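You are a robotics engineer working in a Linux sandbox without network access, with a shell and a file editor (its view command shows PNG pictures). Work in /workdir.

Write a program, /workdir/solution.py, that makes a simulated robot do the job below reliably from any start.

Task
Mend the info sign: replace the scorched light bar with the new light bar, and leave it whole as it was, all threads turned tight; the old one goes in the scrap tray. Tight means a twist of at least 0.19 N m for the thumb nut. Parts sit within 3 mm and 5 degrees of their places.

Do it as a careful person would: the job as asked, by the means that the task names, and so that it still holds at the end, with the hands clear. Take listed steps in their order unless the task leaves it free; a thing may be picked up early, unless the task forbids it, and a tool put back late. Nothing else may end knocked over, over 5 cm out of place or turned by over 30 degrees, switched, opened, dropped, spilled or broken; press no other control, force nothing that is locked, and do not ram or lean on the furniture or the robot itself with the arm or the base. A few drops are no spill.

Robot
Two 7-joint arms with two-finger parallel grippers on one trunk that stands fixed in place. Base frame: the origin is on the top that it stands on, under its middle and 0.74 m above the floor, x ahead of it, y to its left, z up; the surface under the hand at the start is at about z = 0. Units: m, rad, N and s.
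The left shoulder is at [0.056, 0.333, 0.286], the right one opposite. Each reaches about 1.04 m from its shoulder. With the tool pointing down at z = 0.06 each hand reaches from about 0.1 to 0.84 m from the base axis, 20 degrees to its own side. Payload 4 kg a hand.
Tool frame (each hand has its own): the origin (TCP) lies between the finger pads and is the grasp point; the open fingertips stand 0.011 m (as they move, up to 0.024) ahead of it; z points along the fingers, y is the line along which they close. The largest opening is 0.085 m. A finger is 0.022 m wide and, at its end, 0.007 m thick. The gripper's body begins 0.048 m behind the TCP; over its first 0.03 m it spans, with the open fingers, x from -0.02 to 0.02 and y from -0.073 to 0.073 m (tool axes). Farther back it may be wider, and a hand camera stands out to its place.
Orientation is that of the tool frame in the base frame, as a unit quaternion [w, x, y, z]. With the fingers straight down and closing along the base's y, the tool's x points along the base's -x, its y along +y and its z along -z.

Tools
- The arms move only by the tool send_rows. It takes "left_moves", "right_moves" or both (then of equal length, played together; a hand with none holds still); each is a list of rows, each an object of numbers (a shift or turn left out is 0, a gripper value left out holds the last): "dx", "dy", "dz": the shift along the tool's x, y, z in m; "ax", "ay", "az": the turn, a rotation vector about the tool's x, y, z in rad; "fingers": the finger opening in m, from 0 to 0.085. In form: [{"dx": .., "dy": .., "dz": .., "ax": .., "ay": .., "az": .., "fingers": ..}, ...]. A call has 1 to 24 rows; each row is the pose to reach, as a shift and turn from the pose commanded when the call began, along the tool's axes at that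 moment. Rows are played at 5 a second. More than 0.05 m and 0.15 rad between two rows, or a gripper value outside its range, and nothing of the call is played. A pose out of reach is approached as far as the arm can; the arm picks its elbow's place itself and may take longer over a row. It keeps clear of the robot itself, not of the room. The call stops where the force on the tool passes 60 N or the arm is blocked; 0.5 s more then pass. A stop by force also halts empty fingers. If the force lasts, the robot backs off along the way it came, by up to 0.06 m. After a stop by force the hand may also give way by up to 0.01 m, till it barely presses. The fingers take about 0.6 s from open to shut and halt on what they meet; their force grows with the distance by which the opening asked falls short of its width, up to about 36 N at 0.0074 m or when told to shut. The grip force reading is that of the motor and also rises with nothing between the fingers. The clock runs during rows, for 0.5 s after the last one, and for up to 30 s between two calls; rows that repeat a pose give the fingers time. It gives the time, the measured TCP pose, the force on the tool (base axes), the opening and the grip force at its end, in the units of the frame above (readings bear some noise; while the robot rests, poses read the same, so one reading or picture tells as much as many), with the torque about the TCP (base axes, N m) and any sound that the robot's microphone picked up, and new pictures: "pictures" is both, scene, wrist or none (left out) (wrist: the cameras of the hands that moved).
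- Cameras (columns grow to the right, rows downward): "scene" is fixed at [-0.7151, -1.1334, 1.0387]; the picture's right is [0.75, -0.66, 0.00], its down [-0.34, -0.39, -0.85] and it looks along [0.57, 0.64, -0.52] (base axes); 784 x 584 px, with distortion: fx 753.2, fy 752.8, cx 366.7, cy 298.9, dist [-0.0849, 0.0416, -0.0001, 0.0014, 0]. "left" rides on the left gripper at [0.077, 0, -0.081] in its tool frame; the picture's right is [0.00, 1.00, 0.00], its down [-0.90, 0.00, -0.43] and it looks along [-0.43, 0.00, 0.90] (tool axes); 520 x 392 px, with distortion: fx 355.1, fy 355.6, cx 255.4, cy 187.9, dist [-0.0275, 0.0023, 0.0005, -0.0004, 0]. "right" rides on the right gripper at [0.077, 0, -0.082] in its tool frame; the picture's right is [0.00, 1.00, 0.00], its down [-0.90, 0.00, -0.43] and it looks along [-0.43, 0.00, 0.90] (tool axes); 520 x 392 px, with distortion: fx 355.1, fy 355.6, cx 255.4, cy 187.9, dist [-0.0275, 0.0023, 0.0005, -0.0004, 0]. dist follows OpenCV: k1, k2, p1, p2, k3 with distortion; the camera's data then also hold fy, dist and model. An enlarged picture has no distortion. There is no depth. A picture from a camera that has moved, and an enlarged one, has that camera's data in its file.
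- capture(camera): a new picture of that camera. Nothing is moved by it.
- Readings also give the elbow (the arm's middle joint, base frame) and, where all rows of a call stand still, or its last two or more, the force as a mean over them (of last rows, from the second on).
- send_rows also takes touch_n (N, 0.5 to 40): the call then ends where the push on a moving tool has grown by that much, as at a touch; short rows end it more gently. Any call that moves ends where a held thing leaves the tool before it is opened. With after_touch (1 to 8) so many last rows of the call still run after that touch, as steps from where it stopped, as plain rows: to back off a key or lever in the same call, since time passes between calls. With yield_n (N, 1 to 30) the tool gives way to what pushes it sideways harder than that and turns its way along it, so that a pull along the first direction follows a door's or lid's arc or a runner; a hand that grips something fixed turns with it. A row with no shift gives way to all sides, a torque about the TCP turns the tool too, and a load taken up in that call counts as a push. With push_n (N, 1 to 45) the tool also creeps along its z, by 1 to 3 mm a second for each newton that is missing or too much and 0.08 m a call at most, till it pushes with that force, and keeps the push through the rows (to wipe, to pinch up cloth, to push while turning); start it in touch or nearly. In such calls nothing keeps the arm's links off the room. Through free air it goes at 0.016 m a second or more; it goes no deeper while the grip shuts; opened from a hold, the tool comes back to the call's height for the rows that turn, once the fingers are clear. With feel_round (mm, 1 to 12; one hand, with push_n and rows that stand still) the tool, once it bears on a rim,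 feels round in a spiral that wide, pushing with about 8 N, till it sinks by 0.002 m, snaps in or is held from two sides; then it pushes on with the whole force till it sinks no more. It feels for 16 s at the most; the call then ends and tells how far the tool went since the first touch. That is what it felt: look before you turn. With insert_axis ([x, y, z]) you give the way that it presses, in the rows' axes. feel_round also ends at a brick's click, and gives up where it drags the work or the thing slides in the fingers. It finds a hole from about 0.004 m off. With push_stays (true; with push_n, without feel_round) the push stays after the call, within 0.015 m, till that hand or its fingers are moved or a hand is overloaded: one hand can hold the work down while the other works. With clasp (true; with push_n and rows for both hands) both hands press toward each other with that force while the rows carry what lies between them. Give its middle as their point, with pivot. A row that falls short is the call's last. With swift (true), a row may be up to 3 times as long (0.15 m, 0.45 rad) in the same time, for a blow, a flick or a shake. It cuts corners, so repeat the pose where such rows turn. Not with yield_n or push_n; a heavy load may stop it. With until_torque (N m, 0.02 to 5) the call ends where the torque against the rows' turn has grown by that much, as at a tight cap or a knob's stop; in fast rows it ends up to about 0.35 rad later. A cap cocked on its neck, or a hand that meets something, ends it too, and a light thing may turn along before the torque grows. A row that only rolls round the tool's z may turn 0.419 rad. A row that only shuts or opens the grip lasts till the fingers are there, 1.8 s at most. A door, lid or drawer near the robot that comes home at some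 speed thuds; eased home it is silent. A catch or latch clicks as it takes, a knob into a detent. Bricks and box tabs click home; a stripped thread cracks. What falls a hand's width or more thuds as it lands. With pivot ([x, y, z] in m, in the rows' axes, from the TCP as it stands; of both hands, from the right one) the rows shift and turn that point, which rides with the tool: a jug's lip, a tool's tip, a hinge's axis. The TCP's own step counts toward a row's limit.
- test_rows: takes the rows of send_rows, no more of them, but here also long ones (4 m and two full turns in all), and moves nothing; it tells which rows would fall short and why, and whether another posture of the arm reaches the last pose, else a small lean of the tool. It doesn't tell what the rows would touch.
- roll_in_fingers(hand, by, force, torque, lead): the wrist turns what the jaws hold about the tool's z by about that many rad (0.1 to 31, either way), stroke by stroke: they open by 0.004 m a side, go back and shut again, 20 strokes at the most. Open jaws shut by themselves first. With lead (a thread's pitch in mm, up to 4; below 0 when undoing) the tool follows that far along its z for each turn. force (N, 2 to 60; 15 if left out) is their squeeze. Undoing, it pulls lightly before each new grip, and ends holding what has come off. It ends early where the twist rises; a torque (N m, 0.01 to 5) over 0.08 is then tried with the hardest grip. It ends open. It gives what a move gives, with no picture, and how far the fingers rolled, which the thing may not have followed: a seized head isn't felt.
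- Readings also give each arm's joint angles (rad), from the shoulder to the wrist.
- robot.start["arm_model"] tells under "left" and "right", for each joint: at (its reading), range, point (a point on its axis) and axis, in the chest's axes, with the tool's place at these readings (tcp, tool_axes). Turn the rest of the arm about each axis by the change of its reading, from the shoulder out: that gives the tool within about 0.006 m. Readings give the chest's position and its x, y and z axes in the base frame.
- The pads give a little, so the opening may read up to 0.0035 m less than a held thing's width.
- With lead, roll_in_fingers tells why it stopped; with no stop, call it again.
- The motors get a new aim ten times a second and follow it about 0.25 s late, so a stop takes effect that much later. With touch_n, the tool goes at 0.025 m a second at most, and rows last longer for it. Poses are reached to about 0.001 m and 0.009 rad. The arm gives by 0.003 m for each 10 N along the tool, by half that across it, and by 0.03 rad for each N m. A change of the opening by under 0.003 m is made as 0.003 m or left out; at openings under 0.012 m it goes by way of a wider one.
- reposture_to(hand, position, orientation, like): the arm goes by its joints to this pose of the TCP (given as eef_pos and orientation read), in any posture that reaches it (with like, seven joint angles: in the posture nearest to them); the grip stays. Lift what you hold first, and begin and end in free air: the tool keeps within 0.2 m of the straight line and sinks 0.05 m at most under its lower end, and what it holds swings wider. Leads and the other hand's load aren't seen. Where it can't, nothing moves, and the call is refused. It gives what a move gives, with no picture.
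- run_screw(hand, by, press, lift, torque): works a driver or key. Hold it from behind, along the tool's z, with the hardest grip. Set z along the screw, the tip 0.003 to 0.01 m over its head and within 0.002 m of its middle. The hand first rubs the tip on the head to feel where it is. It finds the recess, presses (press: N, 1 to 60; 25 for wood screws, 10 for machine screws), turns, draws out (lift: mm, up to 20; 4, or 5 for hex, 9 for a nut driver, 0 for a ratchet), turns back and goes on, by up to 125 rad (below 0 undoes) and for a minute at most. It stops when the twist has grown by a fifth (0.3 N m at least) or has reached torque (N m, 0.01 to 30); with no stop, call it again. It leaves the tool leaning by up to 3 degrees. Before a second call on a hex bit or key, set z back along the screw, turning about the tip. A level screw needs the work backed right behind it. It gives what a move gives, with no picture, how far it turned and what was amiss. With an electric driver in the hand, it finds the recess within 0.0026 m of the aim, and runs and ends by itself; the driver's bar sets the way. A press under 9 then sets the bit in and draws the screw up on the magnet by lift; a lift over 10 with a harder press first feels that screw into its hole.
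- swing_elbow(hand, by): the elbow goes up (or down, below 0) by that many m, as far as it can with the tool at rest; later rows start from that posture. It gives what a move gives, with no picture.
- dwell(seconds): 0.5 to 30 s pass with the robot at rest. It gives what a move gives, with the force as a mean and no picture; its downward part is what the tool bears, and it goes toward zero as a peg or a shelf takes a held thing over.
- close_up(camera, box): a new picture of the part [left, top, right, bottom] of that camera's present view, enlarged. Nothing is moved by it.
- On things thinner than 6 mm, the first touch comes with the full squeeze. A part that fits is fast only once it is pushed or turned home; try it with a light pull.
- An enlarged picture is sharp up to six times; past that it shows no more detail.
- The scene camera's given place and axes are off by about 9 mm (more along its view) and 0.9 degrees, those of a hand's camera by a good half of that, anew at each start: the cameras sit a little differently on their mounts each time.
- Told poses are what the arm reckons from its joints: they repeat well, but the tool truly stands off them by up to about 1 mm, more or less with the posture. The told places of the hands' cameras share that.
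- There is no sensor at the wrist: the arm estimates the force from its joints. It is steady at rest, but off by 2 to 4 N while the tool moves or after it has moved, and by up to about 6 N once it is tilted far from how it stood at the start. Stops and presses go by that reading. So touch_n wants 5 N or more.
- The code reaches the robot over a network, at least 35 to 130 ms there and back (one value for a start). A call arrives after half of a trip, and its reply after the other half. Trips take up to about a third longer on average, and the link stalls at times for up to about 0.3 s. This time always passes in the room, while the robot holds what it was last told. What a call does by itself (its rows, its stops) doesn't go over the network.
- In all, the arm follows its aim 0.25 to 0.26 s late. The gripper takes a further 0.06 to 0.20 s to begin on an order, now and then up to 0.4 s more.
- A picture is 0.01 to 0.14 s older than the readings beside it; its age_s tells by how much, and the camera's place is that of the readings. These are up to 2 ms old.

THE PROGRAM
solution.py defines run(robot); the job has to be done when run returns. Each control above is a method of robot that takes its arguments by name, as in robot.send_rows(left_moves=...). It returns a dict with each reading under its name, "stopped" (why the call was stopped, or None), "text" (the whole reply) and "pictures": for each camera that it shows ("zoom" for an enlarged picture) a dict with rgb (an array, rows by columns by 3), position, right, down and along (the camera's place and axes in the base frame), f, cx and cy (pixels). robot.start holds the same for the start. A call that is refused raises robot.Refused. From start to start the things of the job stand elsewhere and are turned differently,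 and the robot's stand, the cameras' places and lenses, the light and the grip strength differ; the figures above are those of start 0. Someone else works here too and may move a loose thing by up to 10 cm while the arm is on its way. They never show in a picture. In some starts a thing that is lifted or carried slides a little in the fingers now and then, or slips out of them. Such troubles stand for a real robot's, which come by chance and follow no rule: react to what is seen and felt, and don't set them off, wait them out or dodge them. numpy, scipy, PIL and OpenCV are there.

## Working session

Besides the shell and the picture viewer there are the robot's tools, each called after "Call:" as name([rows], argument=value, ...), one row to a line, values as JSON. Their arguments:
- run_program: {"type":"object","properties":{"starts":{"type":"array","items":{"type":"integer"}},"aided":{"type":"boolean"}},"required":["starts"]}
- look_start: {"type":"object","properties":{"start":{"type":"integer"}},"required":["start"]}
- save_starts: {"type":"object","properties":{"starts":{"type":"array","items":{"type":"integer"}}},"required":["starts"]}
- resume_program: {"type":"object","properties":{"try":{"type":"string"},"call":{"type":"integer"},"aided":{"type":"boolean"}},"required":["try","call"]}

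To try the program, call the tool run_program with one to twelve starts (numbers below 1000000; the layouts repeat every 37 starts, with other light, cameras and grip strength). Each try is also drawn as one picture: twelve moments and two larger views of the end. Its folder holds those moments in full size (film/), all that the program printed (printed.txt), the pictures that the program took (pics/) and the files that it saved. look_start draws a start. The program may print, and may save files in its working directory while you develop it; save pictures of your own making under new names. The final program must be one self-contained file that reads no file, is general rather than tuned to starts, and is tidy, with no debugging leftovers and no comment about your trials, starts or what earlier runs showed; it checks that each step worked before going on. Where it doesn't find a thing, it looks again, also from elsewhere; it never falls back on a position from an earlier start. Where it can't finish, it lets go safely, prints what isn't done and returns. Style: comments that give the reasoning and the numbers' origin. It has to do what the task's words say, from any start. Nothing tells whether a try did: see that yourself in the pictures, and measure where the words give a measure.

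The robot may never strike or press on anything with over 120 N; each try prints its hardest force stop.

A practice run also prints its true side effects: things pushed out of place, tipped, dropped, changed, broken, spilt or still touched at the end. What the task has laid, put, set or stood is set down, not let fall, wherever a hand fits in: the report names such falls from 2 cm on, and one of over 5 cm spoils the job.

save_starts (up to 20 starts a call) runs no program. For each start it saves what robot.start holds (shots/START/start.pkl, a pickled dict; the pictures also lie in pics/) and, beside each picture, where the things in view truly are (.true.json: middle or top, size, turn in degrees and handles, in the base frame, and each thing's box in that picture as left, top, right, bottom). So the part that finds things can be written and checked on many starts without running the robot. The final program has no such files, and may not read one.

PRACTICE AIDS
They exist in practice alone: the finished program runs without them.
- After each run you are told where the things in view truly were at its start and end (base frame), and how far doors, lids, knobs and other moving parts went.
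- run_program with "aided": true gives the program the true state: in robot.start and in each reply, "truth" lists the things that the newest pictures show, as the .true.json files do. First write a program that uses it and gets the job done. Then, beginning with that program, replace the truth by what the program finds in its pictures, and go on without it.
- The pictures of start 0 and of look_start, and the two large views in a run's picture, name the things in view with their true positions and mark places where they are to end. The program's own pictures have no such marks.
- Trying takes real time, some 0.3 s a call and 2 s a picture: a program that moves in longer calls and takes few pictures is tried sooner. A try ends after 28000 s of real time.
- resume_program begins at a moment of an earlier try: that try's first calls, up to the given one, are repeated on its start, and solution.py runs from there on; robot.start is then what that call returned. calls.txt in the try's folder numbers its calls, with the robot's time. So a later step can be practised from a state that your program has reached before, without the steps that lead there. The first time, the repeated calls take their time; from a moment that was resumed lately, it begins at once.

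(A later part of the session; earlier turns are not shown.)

Call:
run_program(starts=[208,209,210,211,212,213,214,215,216,217,218,219], aided=false)

```text
start 208: the program ran to its end; ended at 923 s after 442 calls; force stops 0; side effects: none; picture: runs/062_start208/film.png
truly, at the start (base frame, m): sign housing middle [0.358, -0.058, 0.027], turned -66.0 degrees; new light bar middle [0.291, -0.386, 0.008], turned 45.0 degrees; sign face middle [0.358, -0.058, 0.047], turned -66.0 degrees; sign frame middle [0.358, -0.058, 0.047], turned -66.0 degrees; thumb nut middle [0.298, 0.074, 0.053], turned -66.0 degrees; thumb nut middle [0.418, -0.19, 0.053], turned -66.0 degrees; scrap top [0.507, -0.386, 0.004], turned -105.0 degrees; repair leaflet middle [0.628, -0.003, 0.133], turned -92.0 degrees; scrap tray middle [0.507, -0.386, 0.014], turned -105.0 degrees
truly, at the end (base frame, m): sign housing middle [0.358, -0.058, 0.027], turned -65.0 degrees; sign face middle [0.358, -0.058, 0.047], turned -66.0 degrees; sign frame middle [0.358, -0.059, 0.047], turned -66.0 degrees; thumb nut middle [0.297, 0.074, 0.053], turned 92.0 degrees; thumb nut middle [0.418, -0.19, 0.053], turned 130.0 degrees; scorched light bar middle [0.507, -0.385, 0.012], turned -105.0 degrees; scrap top [0.507, -0.386, 0.004], turned -105.0 degrees
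A thumb nut is tight: it bore 0.48 N m.
A thumb nut is tight: it bore 0.57 N m.
The sign is mended.

start 209: the program ran to its end; ended at 1029 s after 494 calls; force stops 0; side effects: none; picture: runs/062_start209/film.png
truly, at the start (base frame, m): sign housing middle [0.411, 0.208, 0.027], turned -91.0 degrees; new light bar middle [0.093, -0.141, 0.008], turned 71.0 degrees; sign face middle [0.411, 0.208, 0.047], turned -91.0 degrees; sign frame middle [0.411, 0.208, 0.047], turned -91.0 degrees; thumb nut middle [0.414, 0.353, 0.053], turned -91.0 degrees; thumb nut middle [0.408, 0.063, 0.053], turned -91.0 degrees; scrap top [0.369, -0.106, 0.004], turned -81.0 degrees; scrap tray middle [0.369, -0.106, 0.014], turned -81.0 degrees; repair leaflet middle [0.691, 0.086, 0.133], turned -97.0 degrees
truly, at the end (base frame, m): sign housing middle [0.411, 0.207, 0.027], turned -91.0 degrees; sign face middle [0.411, 0.207, 0.047], turned -91.0 degrees; sign frame middle [0.411, 0.206, 0.047], turned -91.0 degrees; thumb nut middle [0.413, 0.352, 0.053], turned -69.0 degrees; thumb nut middle [0.41, 0.062, 0.053], turned -7.0 degrees; scorched light bar middle [0.369, -0.105, 0.012], turned -81.0 degrees; scrap top [0.369, -0.106, 0.004], turned -81.0 degrees
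Setback: the thumb nut slipped out of the fingers.
A thumb nut is tight: it bore 0.48 N m.
Setback: the thumb nut slipped out of the fingers.
A thumb nut is tight: it bore 0.57 N m.
The sign is mended.

start 210: the program ran to its end; ended at 1296 s after 612 calls; force stops 0; side effects: none; picture: runs/062_start210/film.png
truly, at the start (base frame, m): sign housing middle [0.313, -0.103, 0.027], turned -57.0 degrees; new light bar middle [0.161, -0.402, 0.008], turned 71.0 degrees; sign face middle [0.313, -0.103, 0.047], turned -57.0 degrees; sign frame middle [0.313, -0.103, 0.047], turned -57.0 degrees; thumb nut middle [0.234, 0.019, 0.053], turned -57.0 degrees; thumb nut middle [0.392, -0.224, 0.053], turned -57.0 degrees; scrap top [0.464, -0.502, 0.004], turned 82.0 degrees; scrap tray middle [0.464, -0.502, 0.014], turned 82.0 degrees; repair leaflet middle [0.675, -0.327, 0.133], turned -84.0 degrees
truly, at the end (base frame, m): sign housing middle [0.311, -0.104, 0.027], turned -58.0 degrees; sign face middle [0.311, -0.105, 0.047], turned -58.0 degrees; sign frame middle [0.311, -0.105, 0.047], turned -58.0 degrees; thumb nut middle [0.233, 0.018, 0.053], turned 24.0 degrees; thumb nut middle [0.389, -0.227, 0.053], turned 43.0 degrees; scorched light bar middle [0.464, -0.504, 0.012], turned -98.0 degrees; scrap top [0.464, -0.502, 0.004], turned 82.0 degrees
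Setback: the thumb nut slipped out of the fingers.
Setback: the new bar slipped out of the fingers.
Setback: the frame slipped out of the fingers.
A thumb nut is tight: it bore 0.53 N m.
A thumb nut is tight: it bore 0.71 N m.
The sign is mended.

start 211: the program ran to its end; ended at 952 s after 442 calls; force stops 0; side effects: none; picture: runs/062_start211/film.png
truly, at the start (base frame, m): sign housing middle [0.42, -0.046, 0.027], turned -119.0 degrees; new light bar middle [0.251, -0.373, 0.008], turned 135.0 degrees; sign face middle [0.42, -0.046, 0.047], turned -119.0 degrees; sign frame middle [0.42, -0.046, 0.047], turned -119.0 degrees; thumb nut middle [0.49, 0.081, 0.053], turned -119.0 degrees; thumb nut middle [0.35, -0.173, 0.053], turned -119.0 degrees; scrap top [0.449, -0.463, 0.004], turned -66.0 degrees; scrap tray middle [0.449, -0.463, 0.014], turned -66.0 degrees; repair leaflet middle [0.735, -0.164, 0.133], turned -90.0 degrees
truly, at the end (base frame, m): sign housing middle [0.42, -0.044, 0.027], turned -119.0 degrees; sign face middle [0.42, -0.044, 0.047], turned -119.0 degrees; sign frame middle [0.42, -0.044, 0.047], turned -119.0 degrees; thumb nut middle [0.49, 0.083, 0.053], turned 3.0 degrees; thumb nut middle [0.35, -0.171, 0.053], turned 117.0 degrees; scorched light bar middle [0.45, -0.463, 0.012], turned 114.0 degrees; scrap top [0.449, -0.463, 0.004], turned -66.0 degrees
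A thumb nut is tight: it bore 0.60 N m.
A thumb nut is tight: it bore 0.57 N m.
The sign is mended.

start 212: the program ran to its end; ended at 933 s after 457 calls; force stops 0; side effects: none; picture: runs/062_start212/film.png
truly, at the start (base frame, m): sign housing middle [0.283, 0.176, 0.027], turned -110.0 degrees; new light bar middle [0.154, -0.112, 0.008], turned -39.0 degrees; sign face middle [0.283, 0.176, 0.047], turned -110.0 degrees; sign frame middle [0.283, 0.176, 0.047], turned -110.0 degrees; thumb nut middle [0.333, 0.312, 0.053], turned -110.0 degrees; thumb nut middle [0.233, 0.039, 0.053], turned -110.0 degrees; scrap top [0.443, -0.23, 0.004], turned -87.0 degrees; repair leaflet middle [0.627, 0.061, 0.133], turned -87.0 degrees; scrap tray middle [0.443, -0.23, 0.014], turned -87.0 degrees
truly, at the end (base frame, m): sign housing middle [0.283, 0.177, 0.027], turned -110.0 degrees; sign face middle [0.282, 0.176, 0.047], turned -110.0 degrees; sign frame middle [0.283, 0.177, 0.047], turned -110.0 degrees; thumb nut middle [0.332, 0.313, 0.053], turned 38.0 degrees; thumb nut middle [0.234, 0.04, 0.053], turned 74.0 degrees; scorched light bar middle [0.443, -0.23, 0.012], turned -87.0 degrees; scrap top [0.443, -0.23, 0.004], turned -87.0 degrees
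A thumb nut is tight: it bore 0.51 N m.
A thumb nut is tight: it bore 0.54 N m.
The sign is mended.

start 213: the program ran to its end; ended at 1116 s after 547 calls; force stops 0; side effects: none; picture: runs/062_start213/film.png
truly, at the start (base frame, m): sign housing middle [0.38, 0.097, 0.027], turned -82.0 degrees; new light bar middle [0.173, -0.151, 0.008], turned 81.0 degrees; sign face middle [0.38, 0.097, 0.047], turned -82.0 degrees; sign frame middle [0.38, 0.097, 0.047], turned -82.0 degrees; thumb nut middle [0.36, 0.241, 0.053], turned -82.0 degrees; thumb nut middle [0.401, -0.047, 0.053], turned -82.0 degrees; scrap top [0.441, -0.258, 0.004], turned 137.0 degrees; scrap tray middle [0.441, -0.258, 0.014], turned 137.0 degrees; repair leaflet middle [0.664, 0.125, 0.133], turned -87.0 degrees
truly, at the end (base frame, m): sign housing middle [0.379, 0.098, 0.027], turned -82.0 degrees; sign face middle [0.38, 0.098, 0.047], turned -82.0 degrees; sign frame middle [0.379, 0.098, 0.047], turned -82.0 degrees; thumb nut middle [0.36, 0.242, 0.053], turned 22.0 degrees; thumb nut middle [0.398, -0.046, 0.053], turned 96.0 degrees; scorched light bar middle [0.442, -0.258, 0.012], turned -44.0 degrees; scrap top [0.441, -0.258, 0.004], turned 137.0 degrees
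Setback: the frame didn't go into its place.
Setback: the frame isn't where it was.
Setback: the thumb nut slipped out of the fingers.
A thumb nut is tight: it bore 0.53 N m.
A thumb nut is tight: it bore 0.52 N m.
The sign is mended.

start 214: the program ran to its end; ended at 995 s after 488 calls; force stops 0; side effects: none; picture: runs/062_start214/film.png
truly, at the start (base frame, m): sign housing middle [0.266, -0.072, 0.027], turned -134.0 degrees; new light bar middle [0.22, -0.465, 0.008], turned -152.0 degrees; sign face middle [0.266, -0.072, 0.047], turned -134.0 degrees; sign frame middle [0.266, -0.072, 0.047], turned -134.0 degrees; thumb nut middle [0.366, 0.033, 0.053], turned -134.0 degrees; thumb nut middle [0.165, -0.177, 0.053], turned -134.0 degrees; scrap top [0.388, -0.441, 0.004], turned -91.0 degrees; scrap tray middle [0.388, -0.441, 0.014], turned -91.0 degrees; repair leaflet middle [0.671, -0.086, 0.133], turned -92.0 degrees
truly, at the end (base frame, m): sign housing middle [0.266, -0.069, 0.027], turned -134.0 degrees; sign face middle [0.266, -0.069, 0.047], turned -134.0 degrees; sign frame middle [0.266, -0.069, 0.047], turned -134.0 degrees; thumb nut middle [0.367, 0.035, 0.053], turned -88.0 degrees; thumb nut middle [0.165, -0.174, 0.053], turned 170.0 degrees; scorched light bar middle [0.39, -0.44, 0.012], turned 89.0 degrees; scrap top [0.388, -0.441, 0.004], turned -91.0 degrees
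A thumb nut is tight: it bore 0.61 N m.
A thumb nut is tight: it bore 0.45 N m.
The sign is mended.

start 215: the program ran to its end; ended at 979 s after 472 calls; force stops 0; side effects: none; picture: runs/062_start215/film.png
truly, at the start (base frame, m): sign housing middle [0.368, 0.079, 0.027], turned -68.0 degrees; new light bar middle [0.119, -0.181, 0.008], turned 55.0 degrees; sign face middle [0.368, 0.079, 0.047], turned -68.0 degrees; sign frame middle [0.368, 0.079, 0.047], turned -68.0 degrees; thumb nut middle [0.314, 0.214, 0.053], turned -68.0 degrees; thumb nut middle [0.423, -0.055, 0.053], turned -68.0 degrees; scrap top [0.366, -0.26, 0.004], turned -64.0 degrees; repair leaflet middle [0.636, -0.02, 0.133], turned -88.0 degrees; scrap tray middle [0.366, -0.26, 0.014], turned -64.0 degrees
truly, at the end (base frame, m): sign housing middle [0.367, 0.08, 0.027], turned -68.0 degrees; sign face middle [0.368, 0.08, 0.047], turned -68.0 degrees; sign frame middle [0.368, 0.08, 0.047], turned -68.0 degrees; thumb nut middle [0.313, 0.214, 0.053], turned 29.0 degrees; thumb nut middle [0.422, -0.054, 0.053], turned 93.0 degrees; scorched light bar middle [0.366, -0.259, 0.012], turned -64.0 degrees; scrap top [0.366, -0.26, 0.004], turned -64.0 degrees
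A thumb nut is tight: it bore 0.61 N m.
A thumb nut is tight: it bore 0.55 N m.
The sign is mended.

start 216: the program ran to its end; ended at 898 s after 444 calls; force stops 0; side effects: none; picture: runs/062_start216/film.png
truly, at the start (base frame, m): sign housing middle [0.421, 0.156, 0.027], turned -99.0 degrees; new light bar middle [0.224, -0.085, 0.008], turned -26.0 degrees; sign face middle [0.421, 0.156, 0.047], turned -99.0 degrees; sign frame middle [0.421, 0.156, 0.047], turned -99.0 degrees; thumb nut middle [0.444, 0.299, 0.053], turned -99.0 degrees; thumb nut middle [0.397, 0.013, 0.053], turned -99.0 degrees; scrap top [0.415, -0.285, 0.004], turned -88.0 degrees; repair leaflet middle [0.665, 0.008, 0.133], turned -87.0 degrees; scrap tray middle [0.415, -0.285, 0.014], turned -88.0 degrees
truly, at the end (base frame, m): sign housing middle [0.423, 0.156, 0.027], turned -99.0 degrees; sign face middle [0.423, 0.156, 0.047], turned -99.0 degrees; sign frame middle [0.423, 0.155, 0.047], turned -99.0 degrees; thumb nut middle [0.446, 0.299, 0.053], turned -48.0 degrees; thumb nut middle [0.399, 0.012, 0.053], turned -39.0 degrees; scorched light bar middle [0.416, -0.286, 0.012], turned -88.0 degrees; scrap top [0.415, -0.285, 0.004], turned -88.0 degrees
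A thumb nut is tight: it bore 0.46 N m.
A thumb nut is tight: it bore 0.66 N m.
The sign is mended.

start 217: the program ran to its end; ended at 939 s after 444 calls; force stops 0; side effects: none; picture: runs/062_start217/film.png
truly, at the start (base frame, m): sign housing middle [0.404, 0.067, 0.027], turned -110.0 degrees; new light bar middle [0.147, -0.188, 0.008], turned -175.0 degrees; sign face middle [0.404, 0.067, 0.047], turned -110.0 degrees; sign frame middle [0.404, 0.067, 0.047], turned -110.0 degrees; thumb nut middle [0.453, 0.204, 0.053], turned -110.0 degrees; thumb nut middle [0.355, -0.069, 0.053], turned -110.0 degrees; scrap top [0.428, -0.25, 0.004], turned -1.0 degrees; scrap tray middle [0.428, -0.25, 0.014], turned -1.0 degrees; repair leaflet middle [0.689, -0.011, 0.133], turned -94.0 degrees
truly, at the end (base frame, m): sign housing middle [0.403, 0.066, 0.027], turned -110.0 degrees; sign face middle [0.403, 0.065, 0.047], turned -110.0 degrees; sign frame middle [0.403, 0.065, 0.047], turned -110.0 degrees; thumb nut middle [0.452, 0.202, 0.053], turned 120.0 degrees; thumb nut middle [0.354, -0.07, 0.053], turned -96.0 degrees; scorched light bar middle [0.429, -0.25, 0.012], turned 178.0 degrees; scrap top [0.428, -0.25, 0.004], turned -1.0 degrees
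A thumb nut is tight: it bore 0.52 N m.
A thumb nut is tight: it bore 0.64 N m.
The sign is mended.

start 218: the program ran to its end; ended at 951 s after 447 calls; force stops 0; side effects: none; picture: runs/062_start218/film.png
truly, at the start (base frame, m): sign housing middle [0.396, 0.185, 0.027], turned -58.0 degrees; new light bar middle [0.172, -0.252, 0.008], turned -96.0 degrees; sign face middle [0.396, 0.185, 0.047], turned -58.0 degrees; sign frame middle [0.396, 0.185, 0.047], turned -58.0 degrees; thumb nut middle [0.32, 0.308, 0.053], turned -58.0 degrees; thumb nut middle [0.473, 0.062, 0.053], turned -58.0 degrees; scrap top [0.455, -0.167, 0.004], turned 115.0 degrees; scrap tray middle [0.455, -0.167, 0.014], turned 115.0 degrees; repair leaflet middle [0.705, 0.106, 0.133], turned -98.0 degrees
truly, at the end (base frame, m): sign housing middle [0.396, 0.184, 0.027], turned -58.0 degrees; sign face middle [0.396, 0.184, 0.047], turned -58.0 degrees; sign frame middle [0.396, 0.185, 0.047], turned -58.0 degrees; thumb nut middle [0.472, 0.061, 0.053], turned 103.0 degrees; scorched light bar middle [0.456, -0.167, 0.012], turned -65.0 degrees; scrap top [0.455, -0.167, 0.004], turned 115.0 degrees
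A thumb nut is tight: it bore 0.53 N m.
A thumb nut is tight: it bore 0.54 N m.
The sign is mended.

start 219: the program ran to its end; ended at 2313 s after 1009 calls; force stops 0; side effects: none; picture: runs/062_start219/film.png
truly, at the start (base frame, m): sign housing middle [0.306, 0.13, 0.027], turned -154.0 degrees; new light bar middle [0.155, -0.21, 0.008], turned 88.0 degrees; sign face middle [0.306, 0.13, 0.047], turned -154.0 degrees; sign frame middle [0.306, 0.13, 0.047], turned -154.0 degrees; thumb nut middle [0.437, 0.193, 0.053], turned -154.0 degrees; thumb nut middle [0.176, 0.066, 0.053], turned -154.0 degrees; scrap top [0.399, -0.252, 0.004], turned -69.0 degrees; scrap tray middle [0.399, -0.252, 0.014], turned -69.0 degrees; repair leaflet middle [0.7, 0.093, 0.133], turned -99.0 degrees
truly, at the end (base frame, m): sign housing middle [0.303, 0.128, 0.027], turned -154.0 degrees; sign face middle [0.303, 0.128, 0.047], turned -155.0 degrees; sign frame middle [0.303, 0.128, 0.047], turned -155.0 degrees; thumb nut middle [0.434, 0.191, 0.053], turned 104.0 degrees; thumb nut middle [0.172, 0.066, 0.053], turned 43.0 degrees; scorched light bar middle [0.399, -0.252, 0.012], turned 111.0 degrees; scrap top [0.399, -0.252, 0.004], turned -69.0 degrees
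Setback: the fingers didn't close on the new bar.
Setback: the sign isn't where it was.
Setback: the new bar slipped out of the fingers.
Setback: the new bar wasn't found.
Setback: the new bar wasn't found.
Setback: the new bar wasn't found.
Setback: the new bar wasn't found.
A thumb nut is tight: it bore 0.43 N m.
A thumb nut is tight: it bore 0.49 N m.
The sign is mended.
```

```bash
cd /workdir; cmp solution.py dev/final_062.py && echo same; python dev/inside.py '062_*'; ls; ls -d */062_* 2>/dev/null | head -20
```

```text
same
dev
pics
runs
shots
solution.py
src
src_027
src_040
src_042
src_044
src_046
start0
runs/062_start208
runs/062_start209
runs/062_start210
runs/062_start211
runs/062_start212
runs/062_start213
runs/062_start214
runs/062_start215
runs/062_start216
runs/062_start217
runs/062_start218
runs/062_start219
```

View /workdir/dev/m.jpg

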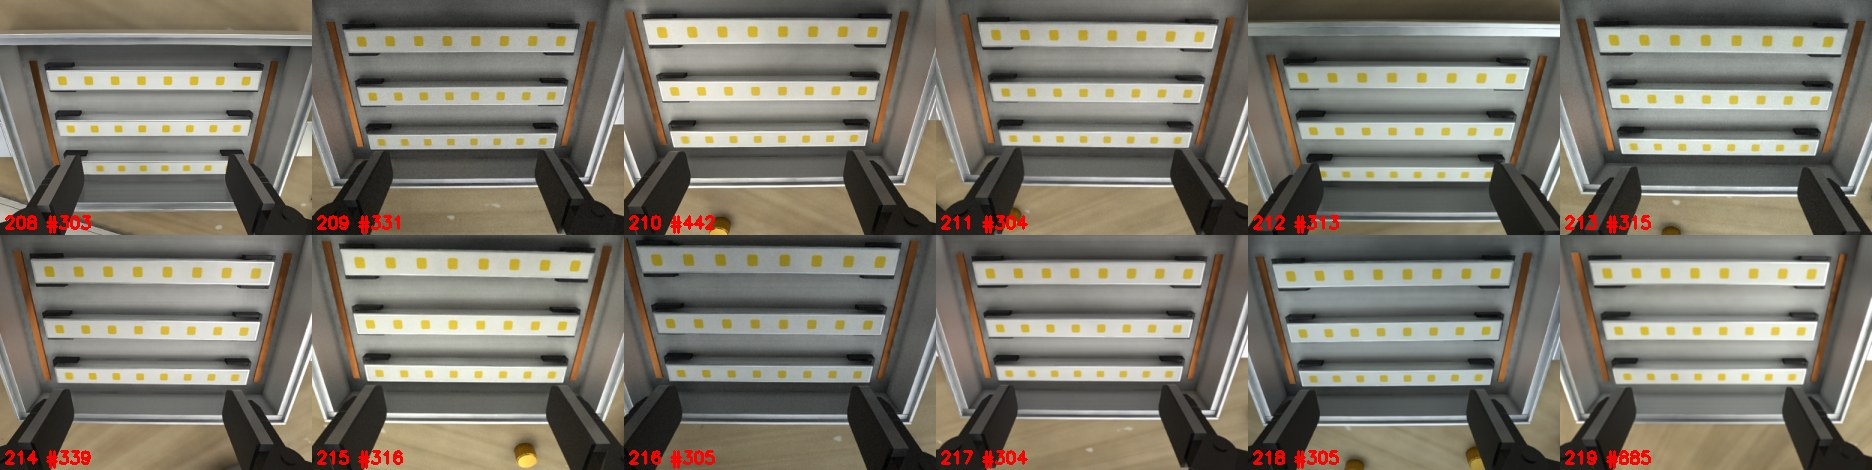

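```bash
cd /workdir; cat runs/062_start219/printed.txt; ls runs/062_start219 runs/062_start219/film; ls runs/062_start219/pics | grep -v json | wc -l; cat dev/ends.py; cat dev/inside.py
```

```text
Setback: the fingers didn't close on the new bar.
Setback: the sign isn't where it was.
Setback: the new bar slipped out of the fingers.
Setback: the new bar wasn't found.
Setback: the new bar wasn't found.
Setback: the new bar wasn't found.
Setback: the new bar wasn't found.
A thumb nut is tight: it bore 0.43 N m.
A thumb nut is tight: it bore 0.49 N m.
The sign is mended.
runs/062_start219:
calls.txt
film
film.png
pics
printed.txt
solution.py

runs/062_start219/film:
00_0s.png
01_48s.png
02_117s.png
03_220s.png
04_353s.png
05_545s.png
06_807s.png
07_999s.png
08_1232s.png
09_1602s.png
10_1972s.png
11_2313s.png
240
"ends.py RUNGLOB: per run, the last pictures of each nut and the open sign with its new bar -> dev/m.jpg"
import sys,glob,json,re,numpy as np,cv2,os
rows=[]
for d in sorted(glob.glob('/workdir/runs/'+sys.argv[1])):
    fs=sorted(glob.glob(d+'/pics/*_left.png')+glob.glob(d+'/pics/*_right.png'),key=lambda f:int(os.path.basename(f).split('_')[0]))
    ns=[int(os.path.basename(f).split('_')[0]) for f in fs]
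    ends=[i-1 for i in range(1,len(ns)) if ns[i]-ns[i-1]>38]   # picture before a long spell of strokes
    after=[i+2 for i in ends][-2:]
    ims=[cv2.imread(f) for f in fs]
    # the open sign: most yellow diode pixels
    def yel(im):
        h=cv2.cvtColor(im,cv2.COLOR_BGR2HSV); m=((h[...,0]>20)&(h[...,0]<35)&(h[...,1]>70)&(h[...,2]>150)).astype(np.uint8)
        n,_,st,_=cv2.connectedComponentsWithStats(m); return int(((st[1:,4]>25)&(st[1:,4]<500)).sum())
    lo=ends[1] if len(ends)>3 else 0
    k=max(range(lo,ends[-2]),key=lambda i:(min(yel(ims[i]),24),i))
    row=[]
    for i in [k]+after:
        im=cv2.resize(ims[min(i,len(ims)-1)],(300,226),interpolation=cv2.INTER_AREA); cv2.putText(im,'%s #%d'%(d.split('start')[-1],ns[min(i,len(ns)-1)]),(4,16),0,.55,(0,0,255),2); row.append(im)
    rows.append(np.hstack(row))
if len(rows)%2: rows.append(0*rows[0])
cv2.imwrite('/workdir/dev/m.jpg',np.vstack([np.hstack(rows[i:i+2]) for i in range(0,len(rows),2)]),[1,88])
"inside.py RUNGLOB...: per run, the last picture that shows many diodes -> dev/m.jpg"
import sys,glob,numpy as np,cv2,os
def diodes(im):
    f=im.astype(np.float32); b,g,r=cv2.split(f); y=((np.minimum(r,g)-b)/(g+1)>0.42)&(g>90)
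    n,lab,st,c=cv2.connectedComponentsWithStats(y.astype(np.uint8)); k=0
    for i in range(1,n):
        x,yy,w,h,a=st[i]
        if 20<a<900 and max(w,h)<2.2*min(w,h):
            ring=f[max(yy-4,0):yy+h+4,max(x-4,0):x+w+4]; m=ring[...,0]>0.75*ring[...,1]
            k+= m.mean()>0.35 and np.median(ring[...,0][m])>120
    return k
T=[]
for d in sorted(sum((glob.glob('/workdir/runs/'+g) for g in sys.argv[1:]),[])):
    fs=sorted(glob.glob(d+'/pics/*_left.png')+glob.glob(d+'/pics/*_right.png'),key=lambda f:int(os.path.basename(f).split('_')[0]))
    cs=[diodes(cv2.imread(f)) for f in fs]; good=[i for i,c in enumerate(cs) if c>=max(cs)-3]
    f=fs[good[-1]]; im=cv2.resize(cv2.imread(f),(312,235),interpolation=cv2.INTER_AREA)
    cv2.putText(im,'%s #%s'%(d.split('start')[-1],os.path.basename(f).split('_')[0]),(4,228),0,.55,(0,0,255),2); T.append(im)
while len(T)%6: T.append(0*T[0])
cv2.imwrite('/workdir/dev/m.jpg',np.vstack([np.hstack(T[i:i+6]) for i in range(0,len(T),6)]),[1,88])
```

```bash
cd /workdir; python dev/ends.py '062_*'; cp dev/m.jpg dev/m_ends.jpg; ls runs/062_start219/pics | grep -v json | tr '\n' ' '; sed -n 1,5p runs/062_start219/calls.txt
```

```text
000_left.png 000_right.png 000_scene.png 010_left.png 013_left.png 016_left.png 019_left.png 024_right.png 027_right.png 030_right.png 033_right.png 038_right.png 042_right.png 044_right.png 047_right.png 051_right.png 053_right.png 061_left.png 065_left.png 068_left.png 072_left.png 074_left.png 077_left.png 083_right.png 086_right.png 093_left.png 098_left.png 1004_right.png 1006_right.png 1012_left.png 1014_left.png 1023_left.png 1025_left.png 105_right.png 1072_left.png 1074_left.png 108_right.png 141_right.png 144_right.png 149_right.png 151_right.png 157_left.png 159_left.png 191_left.png 193_left.png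 199_left.png 201_left.png 203_left.png 205_left.png 212_left.png 214_left.png 220_left.png 222_left.png 224_left.png 226_left.png 233_left.png 235_left.png 241_left.png 243_left.png 246_left.png 250_right.png 254_right.png 256_right.png 263_right.png 265_right.png 270_right.png 272_right.png 273_right.png 279_left.png 281_left.png 284_left.png 286_left.png 300_right.png 303_right.png 305_right.png 311_left.png 317_right.png 323_left.png 325_left.png 331_right.png 337_left.png 339_left.png 342_left.png 344_left.png 347_left.png 349_left.png 359_left.png 365_right.png 367_right.png 372_left.png 378_right.png 382_right.png 388_left.png 391_left.png 393_left.png 411_right.png 413_right.png 418_right.png 420_right.png 422_right.png 425_right.png 431_left.png 436_right.png 441_left.png 447_right.png 452_left.png 457_right.png 462_left.png 468_right.png 473_left.png 475_left.png 477_left.png 479_left.png 481_left.png 484_right.png 487_right.png 489_right.png 491_right.png 495_left.png 500_right.png 505_left.png 511_right.png 513_right.png 515_right.png 517_right.png 519_right.png 521_right.png 527_left.png 533_right.png 538_left.png 540_left.png 542_left.png 544_left.png 546_left.png 549_right.png 551_right.png 554_right.png 556_right.png 558_right.png 564_left.png 569_right.png 574_left.png 580_right.png 585_left.png 590_right.png 593_right.png 596_right.png 601_left.png 604_left.png 610_right.png 615_left.png 620_right.png 625_left.png 631_right.png 636_left.png 641_right.png 646_left.png 648_left.png 650_left.png 652_left.png 654_left.png 657_right.png 659_right.png 662_right.png 664_right.png 669_left.png 674_right.png 679_left.png 684_right.png 690_left.png 695_left.png 698_left.png 703_right.png 708_left.png 711_left.png 716_right.png 722_left.png 727_right.png 732_left.png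 737_right.png 742_left.png 744_left.png 746_left.png 748_left.png 750_left.png 752_left.png 756_right.png 758_right.png 760_right.png 762_right.png 764_right.png 769_left.png 771_left.png 773_left.png 775_left.png 780_right.png 785_left.png 787_left.png 791_left.png 793_left.png 795_left.png 812_right.png 814_right.png 819_right.png 821_right.png 823_right.png 825_right.png 831_left.png 837_right.png 842_left.png 847_right.png 849_right.png 852_right.png 854_right.png 861_right.png 863_right.png 872_right.png 874_right.png 876_right.png 878_right.png 883_left.png 885_left.png 887_left.png 889_left.png 897_left.png 899_left.png 909_left.png 911_left.png 913_left.png 915_left.png 917_left.png 919_left.png 926_left.png 928_left.png 937_left.png 939_left.png 944_right.png 946_right.png 954_right.png 956_right.png 1 1.2 s send_rows
2 2.5 s swing_elbow
3 5.1 s reposture_to
4 7.6 s reposture_to
5 8.5 s send_rows
```

View /workdir/dev/m_ends.jpg

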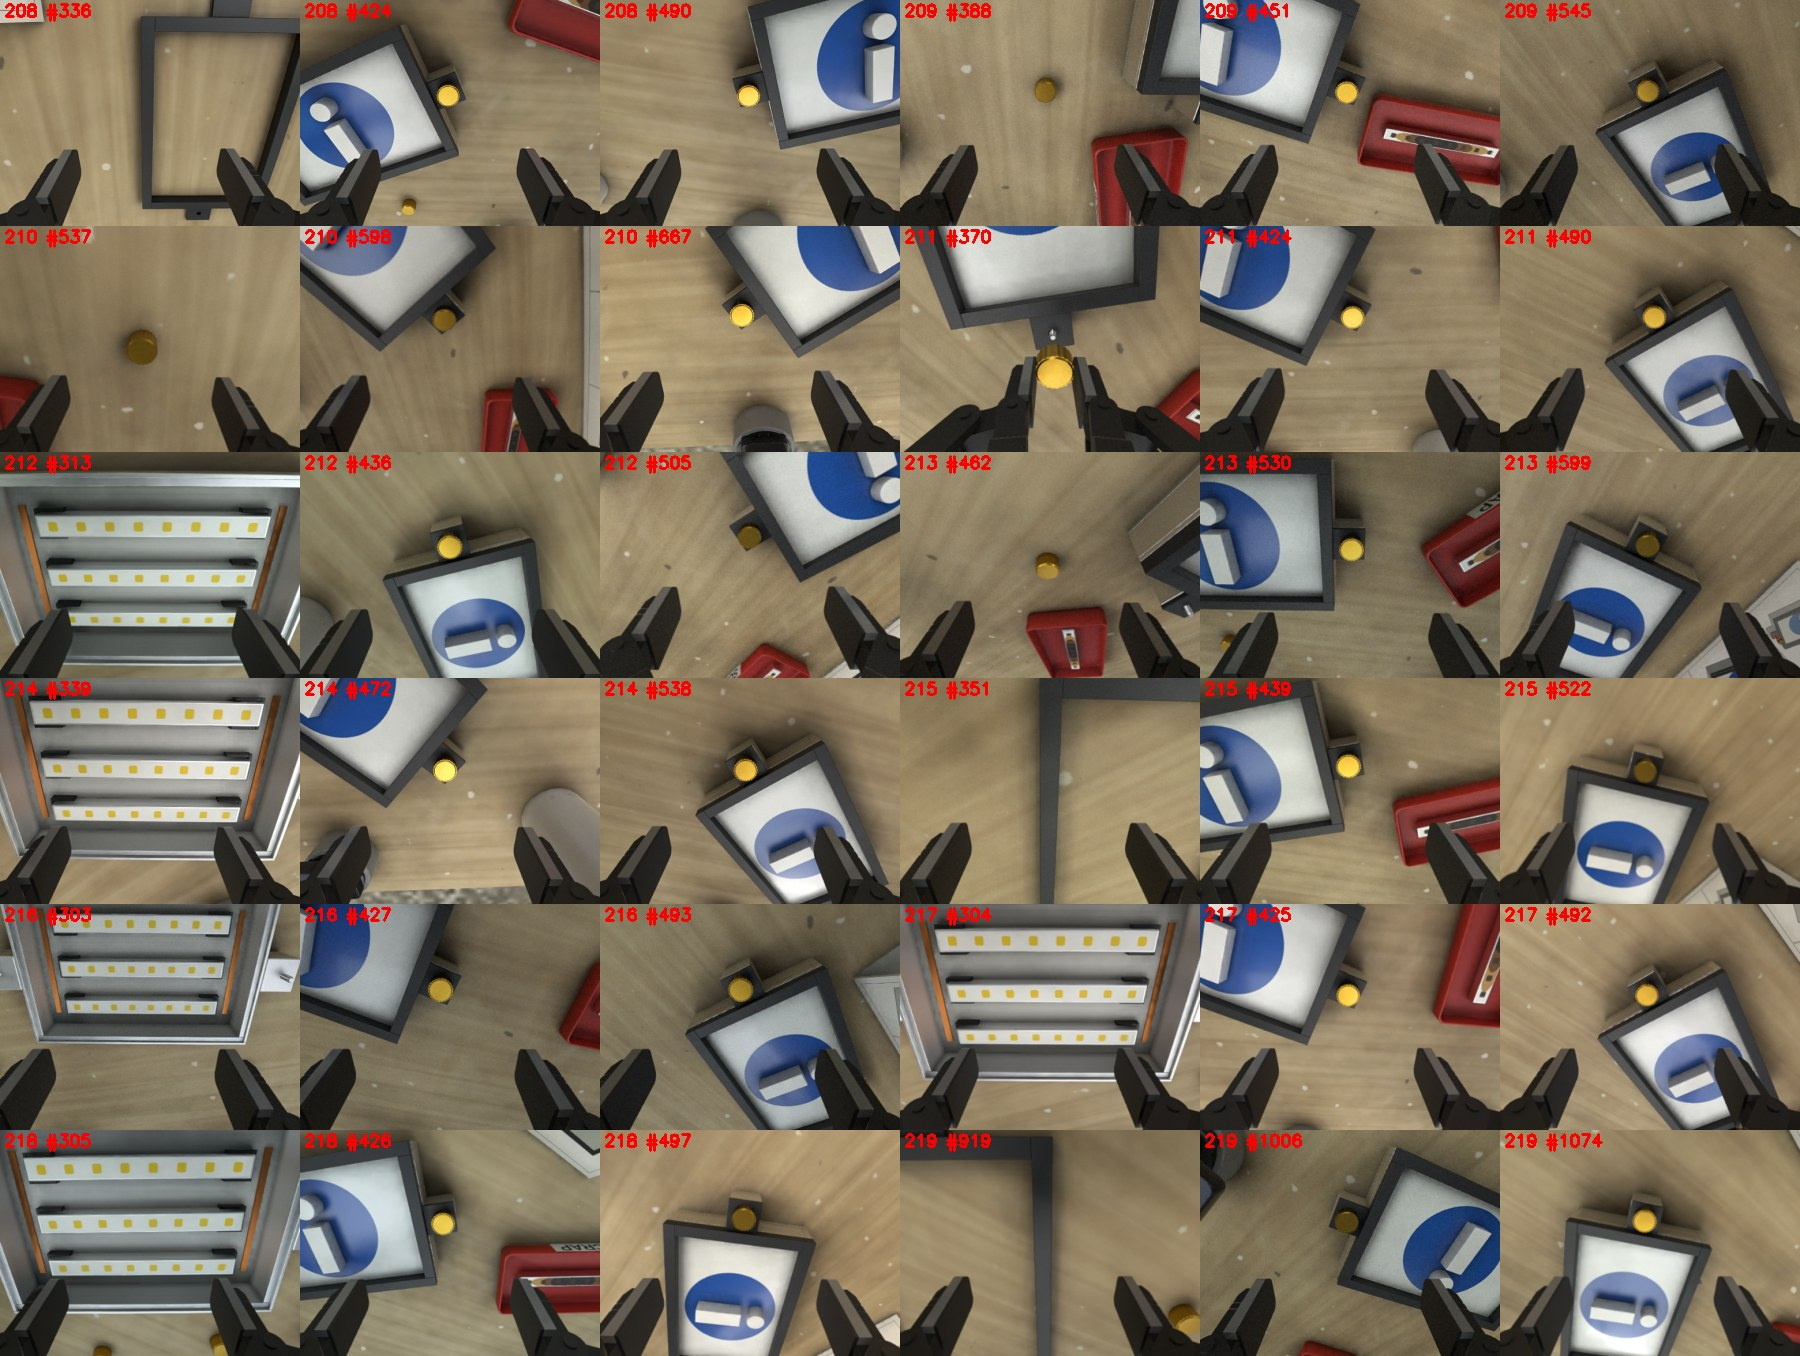

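View /workdir/runs/062_start219/film.png

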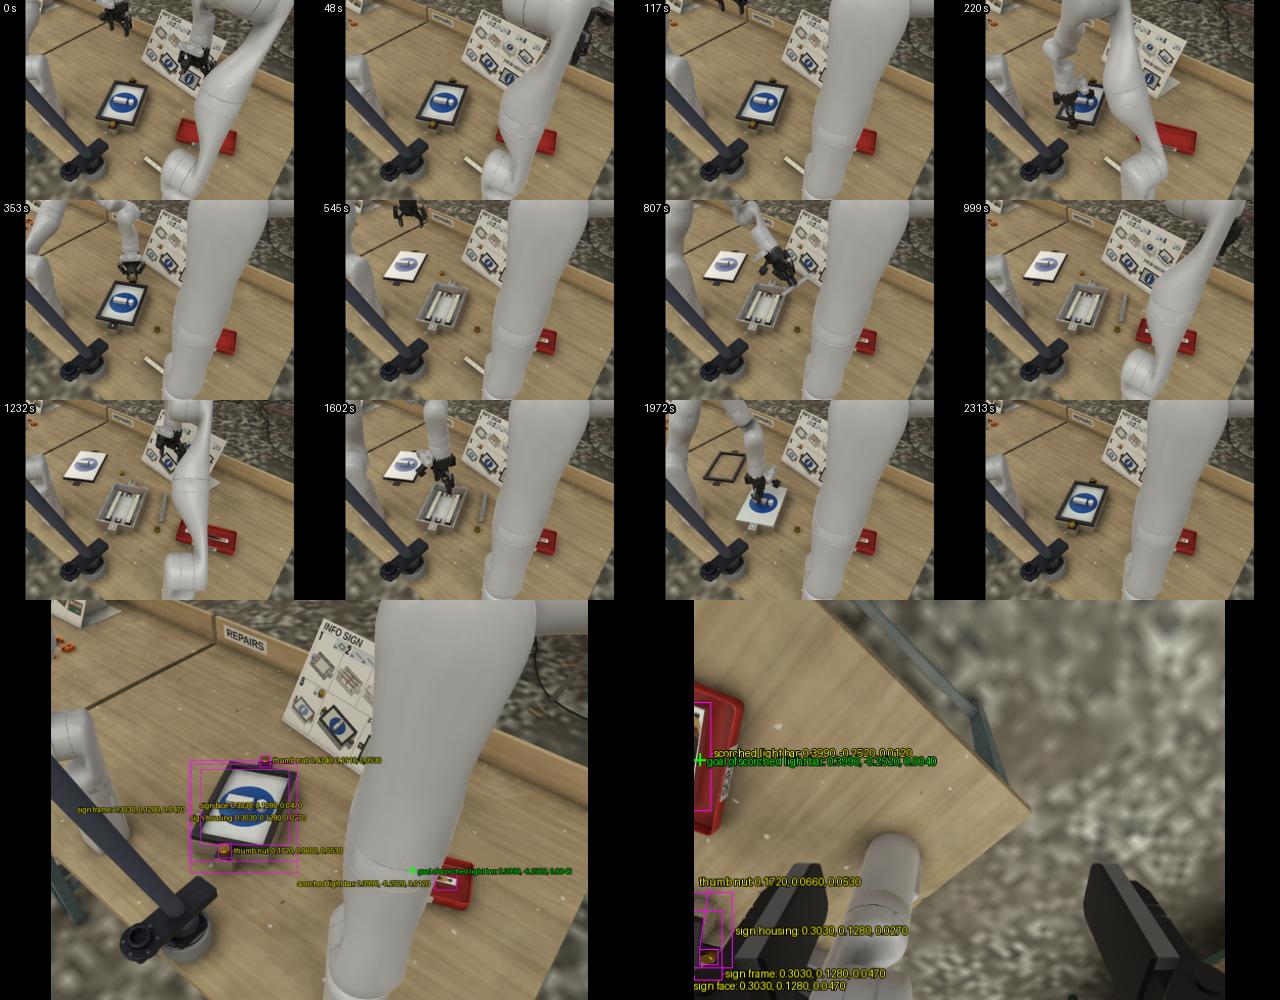

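```bash
cd /workdir; grep -n "def " src/e_job.py | head -100; cat dev/rec.py | head -60
```

```text
21:    def __init__(self, name, shape, seat, width, entry, grasps):
29:def grasp(x, y, tip_height, yaw, tilt=0.0):
35:def make_nut(side):
42:def make_frame():
49:def make_face():
55:def make_bar(name, shape):
65:def rolled_over(height, angle):
70:def stand_ins(nut):
91:def relevel(pose, height):
96:def merit(thing):
101:def likeliest(shape, views, plan):
114:def same_way_round(pose, known):
119:def lies_at(shape, pose, place):
127:def is_scorched(pose, views):
134:def top_brightness(pose, views):
152:    def __init__(self, robot):
169:    def things(self, but=None):
173:    def use(self, arm):
182:    def survey(self, height):
194:    def look_at(self, point, height, yaws=np.arange(16) * np.pi / 8, arms=None, tilt=0.0):
206:    def look_round(self, point, height, count, arms=None, first=0.0, tilt=0.0):
213:    def assembly(self):
222:    def move_sign(self, pose):
229:    def measure(self, thing, views, hampered=False):
250:    def refit(self, thing, views, spread, start=None, reach=12):
262:    def get_bearings(self):
286:    def calibrate(self, arm, sign):
299:    def map_bench(self, views):
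310:    def is_possible(self, thing, guess):
317:    def guesses(self, thing, views, plan, heights):
330:    def look_aslant(self, point, yaw):
334:    def recognise_nut(self, nut, guess, views):
352:    def recognise_bar(self, bar, guess, views):
368:    def identify(self, thing, views, plan, heights=(0.0,)):
389:    def find(self, thing):
409:    def tell_bars_apart(self):
428:    def spots(self, part, most=400):
453:    def strains(self, part, poses, arms):
460:    def choose(self, part, goals, costs=0.0, arms=None, care=1):
473:    def choose_or_stage(self, part, goals, arms=None, care=1):
491:    def close_in(self, arm, part, hold):
511:    def lift(self, arm, part):
522:    def pick(self, arm, part, hold):
527:    def check_hold(self, arm, view):
550:    def lower(self, arm, place, base=None):
556:        def goal():
559:        def tool(height):
562:        def look():
582:    def ease_in(self, arm):
593:    def let_go(self, arm, gape):
604:    def put_down(self, arm, place, base=None):
613:    def park_load(self, arm):
627:    def choose_spot(self, part):
643:    def take_out(self, part):
650:    def turn_nut(self, nut):
664:    def turn_bar(self, bar):
681:    def hand_over(self, giver, rod):
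702:    def in_tray(self, part):
707:    def scrap(self):
720:    def look_at_seat(self, arm, tool):
730:    def fit_in(self, part):
754:    def best_strokes(self, nut, sign_pose):
768:    def plan_strokes(self, nut):
774:    def choose_berth(self):
777:        def cost(pose):
780:        def is_free(pose):
789:    def make_room(self):
803:    def hold_at(self, nut, yaw):
807:    def regrip(self, arm, nut, back):
815:    def is_loose(self, arm):
824:    def unscrew(self, nut):
846:    def start_thread(self, arm, nut, low, high):
849:        def takes():
869:    def twist_borne(self, arm, nut, back):
873:        def readings(count, step):
883:    def run_down(self, arm, nut, low, high):
886:        def rolled():
905:    def screw_on(self, nut):
928:    def free_hands(self):
938:    def recover(self, part):
948:    def take_stock(self):
957:    def carry_out(self, step):
969:    def withdraw(self):
973:    def give_up(self):
980:    def steps(self):
998:def run(robot):
from lib import *
import pickle
np.set_printoptions(precision=2,suppress=True,linewidth=200)
def records(run):
    f=open(f'/workdir/runs/{run}/rec.pkl','rb'); V={}; F=[]
    while True:
        try: r=pickle.load(f)
        except Exception: break
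        if r[0]=='view': V[r[1]]=(r[2],r[3],len(V))
        else: F.append(dict(r[3],tag=r[1],name=r[2],run=run,V=V))
    return V,F
def getview(run,V,n,mount=None,gain=None):
    hand,d,k=V[n]; files=[f for f in sorted(glob.glob(f'/workdir/runs/{run}/pics/*.png')) if '/000_' not in f]; f=files[k-len(V)]; assert hand in f,(f,hand)
    cam=Camera()
    if mount is not None: cam.mount=mount; cam.gain=gain
    T=d['told']; pic=dict(rgb=cv2.imread(f)[:,:,::-1],right=T[:3,0],down=T[:3,1],along=T[:3,2],position=T[:3,3],f=d['focal'][0],fy=d['focal'][1],cx=d['centre'][0],cy=d['centre'][1],dist=d['dist'])
    v=View(pic,cam,d['tool'],d['opening']); v.truth=d['truth']; v.n=n; return v
def fitviews(f): return [getview(f['run'],f['V'],n,f['mount'],f['gain']) for n in f['views']]
def others(f):
    return [Thing(Shape([np.zeros((0,8))],b),p) for b,p in f['others']]
import re
def cameras(run,V,upto):
    "mounts (from the log) and gains (from the first survey) as they were at call upto"
    out={}; hand=None
    for l in open(f'/workdir/runs/{run}/log.txt'):
        m=re.match(r' *(\d+) ',l)
        if not m or int(m[1])>upto: break
        if '== calibrate' in l: hand=l.split()[4]
        if 'mount [' in l: x=np.array(l.split('mount [')[1].split(']')[0].split(),float); out[hand]=motion(x[:3]*MM,x[3:]*DEG)
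    for hand in out:
        vs=[getview(run,V,n) for n in list(V)[:8] if V[n][0]==hand]; cam=Camera(); balance_colours(cam,vs); out[hand]=(out[hand],cam.gain)
    return out
```

```bash
cd /workdir; cat > dev/mont.py <<'EOF'
"mont.py RUN lo hi: montage of a run's hand pictures with numbers lo..hi -> dev/m.jpg"
import sys,glob,os,cv2,numpy as np
d='/workdir/runs/'+sys.argv[1]; lo,hi=int(sys.argv[2]),int(sys.argv[3])
fs=sorted(glob.glob(d+'/pics/*.png'),key=lambda f:int(os.path.basename(f).split('_')[0]))
T=[]
for f in fs:
    n=int(os.path.basename(f).split('_')[0])
    if lo<=n<=hi:
        im=cv2.resize(cv2.imread(f),(260,196),interpolation=cv2.INTER_AREA); cv2.putText(im,os.path.basename(f)[:-4],(4,16),0,.55,(0,0,255),2); T.append(im)
while len(T)%7: T.append(0*T[0])
cv2.imwrite('/workdir/dev/m.jpg',np.vstack([np.hstack(T[i:i+7]) for i in range(0,len(T),7)]),[1,88])
EOF
python dev/mont.py 062_start219 279 493
```

```text
(no output)
```

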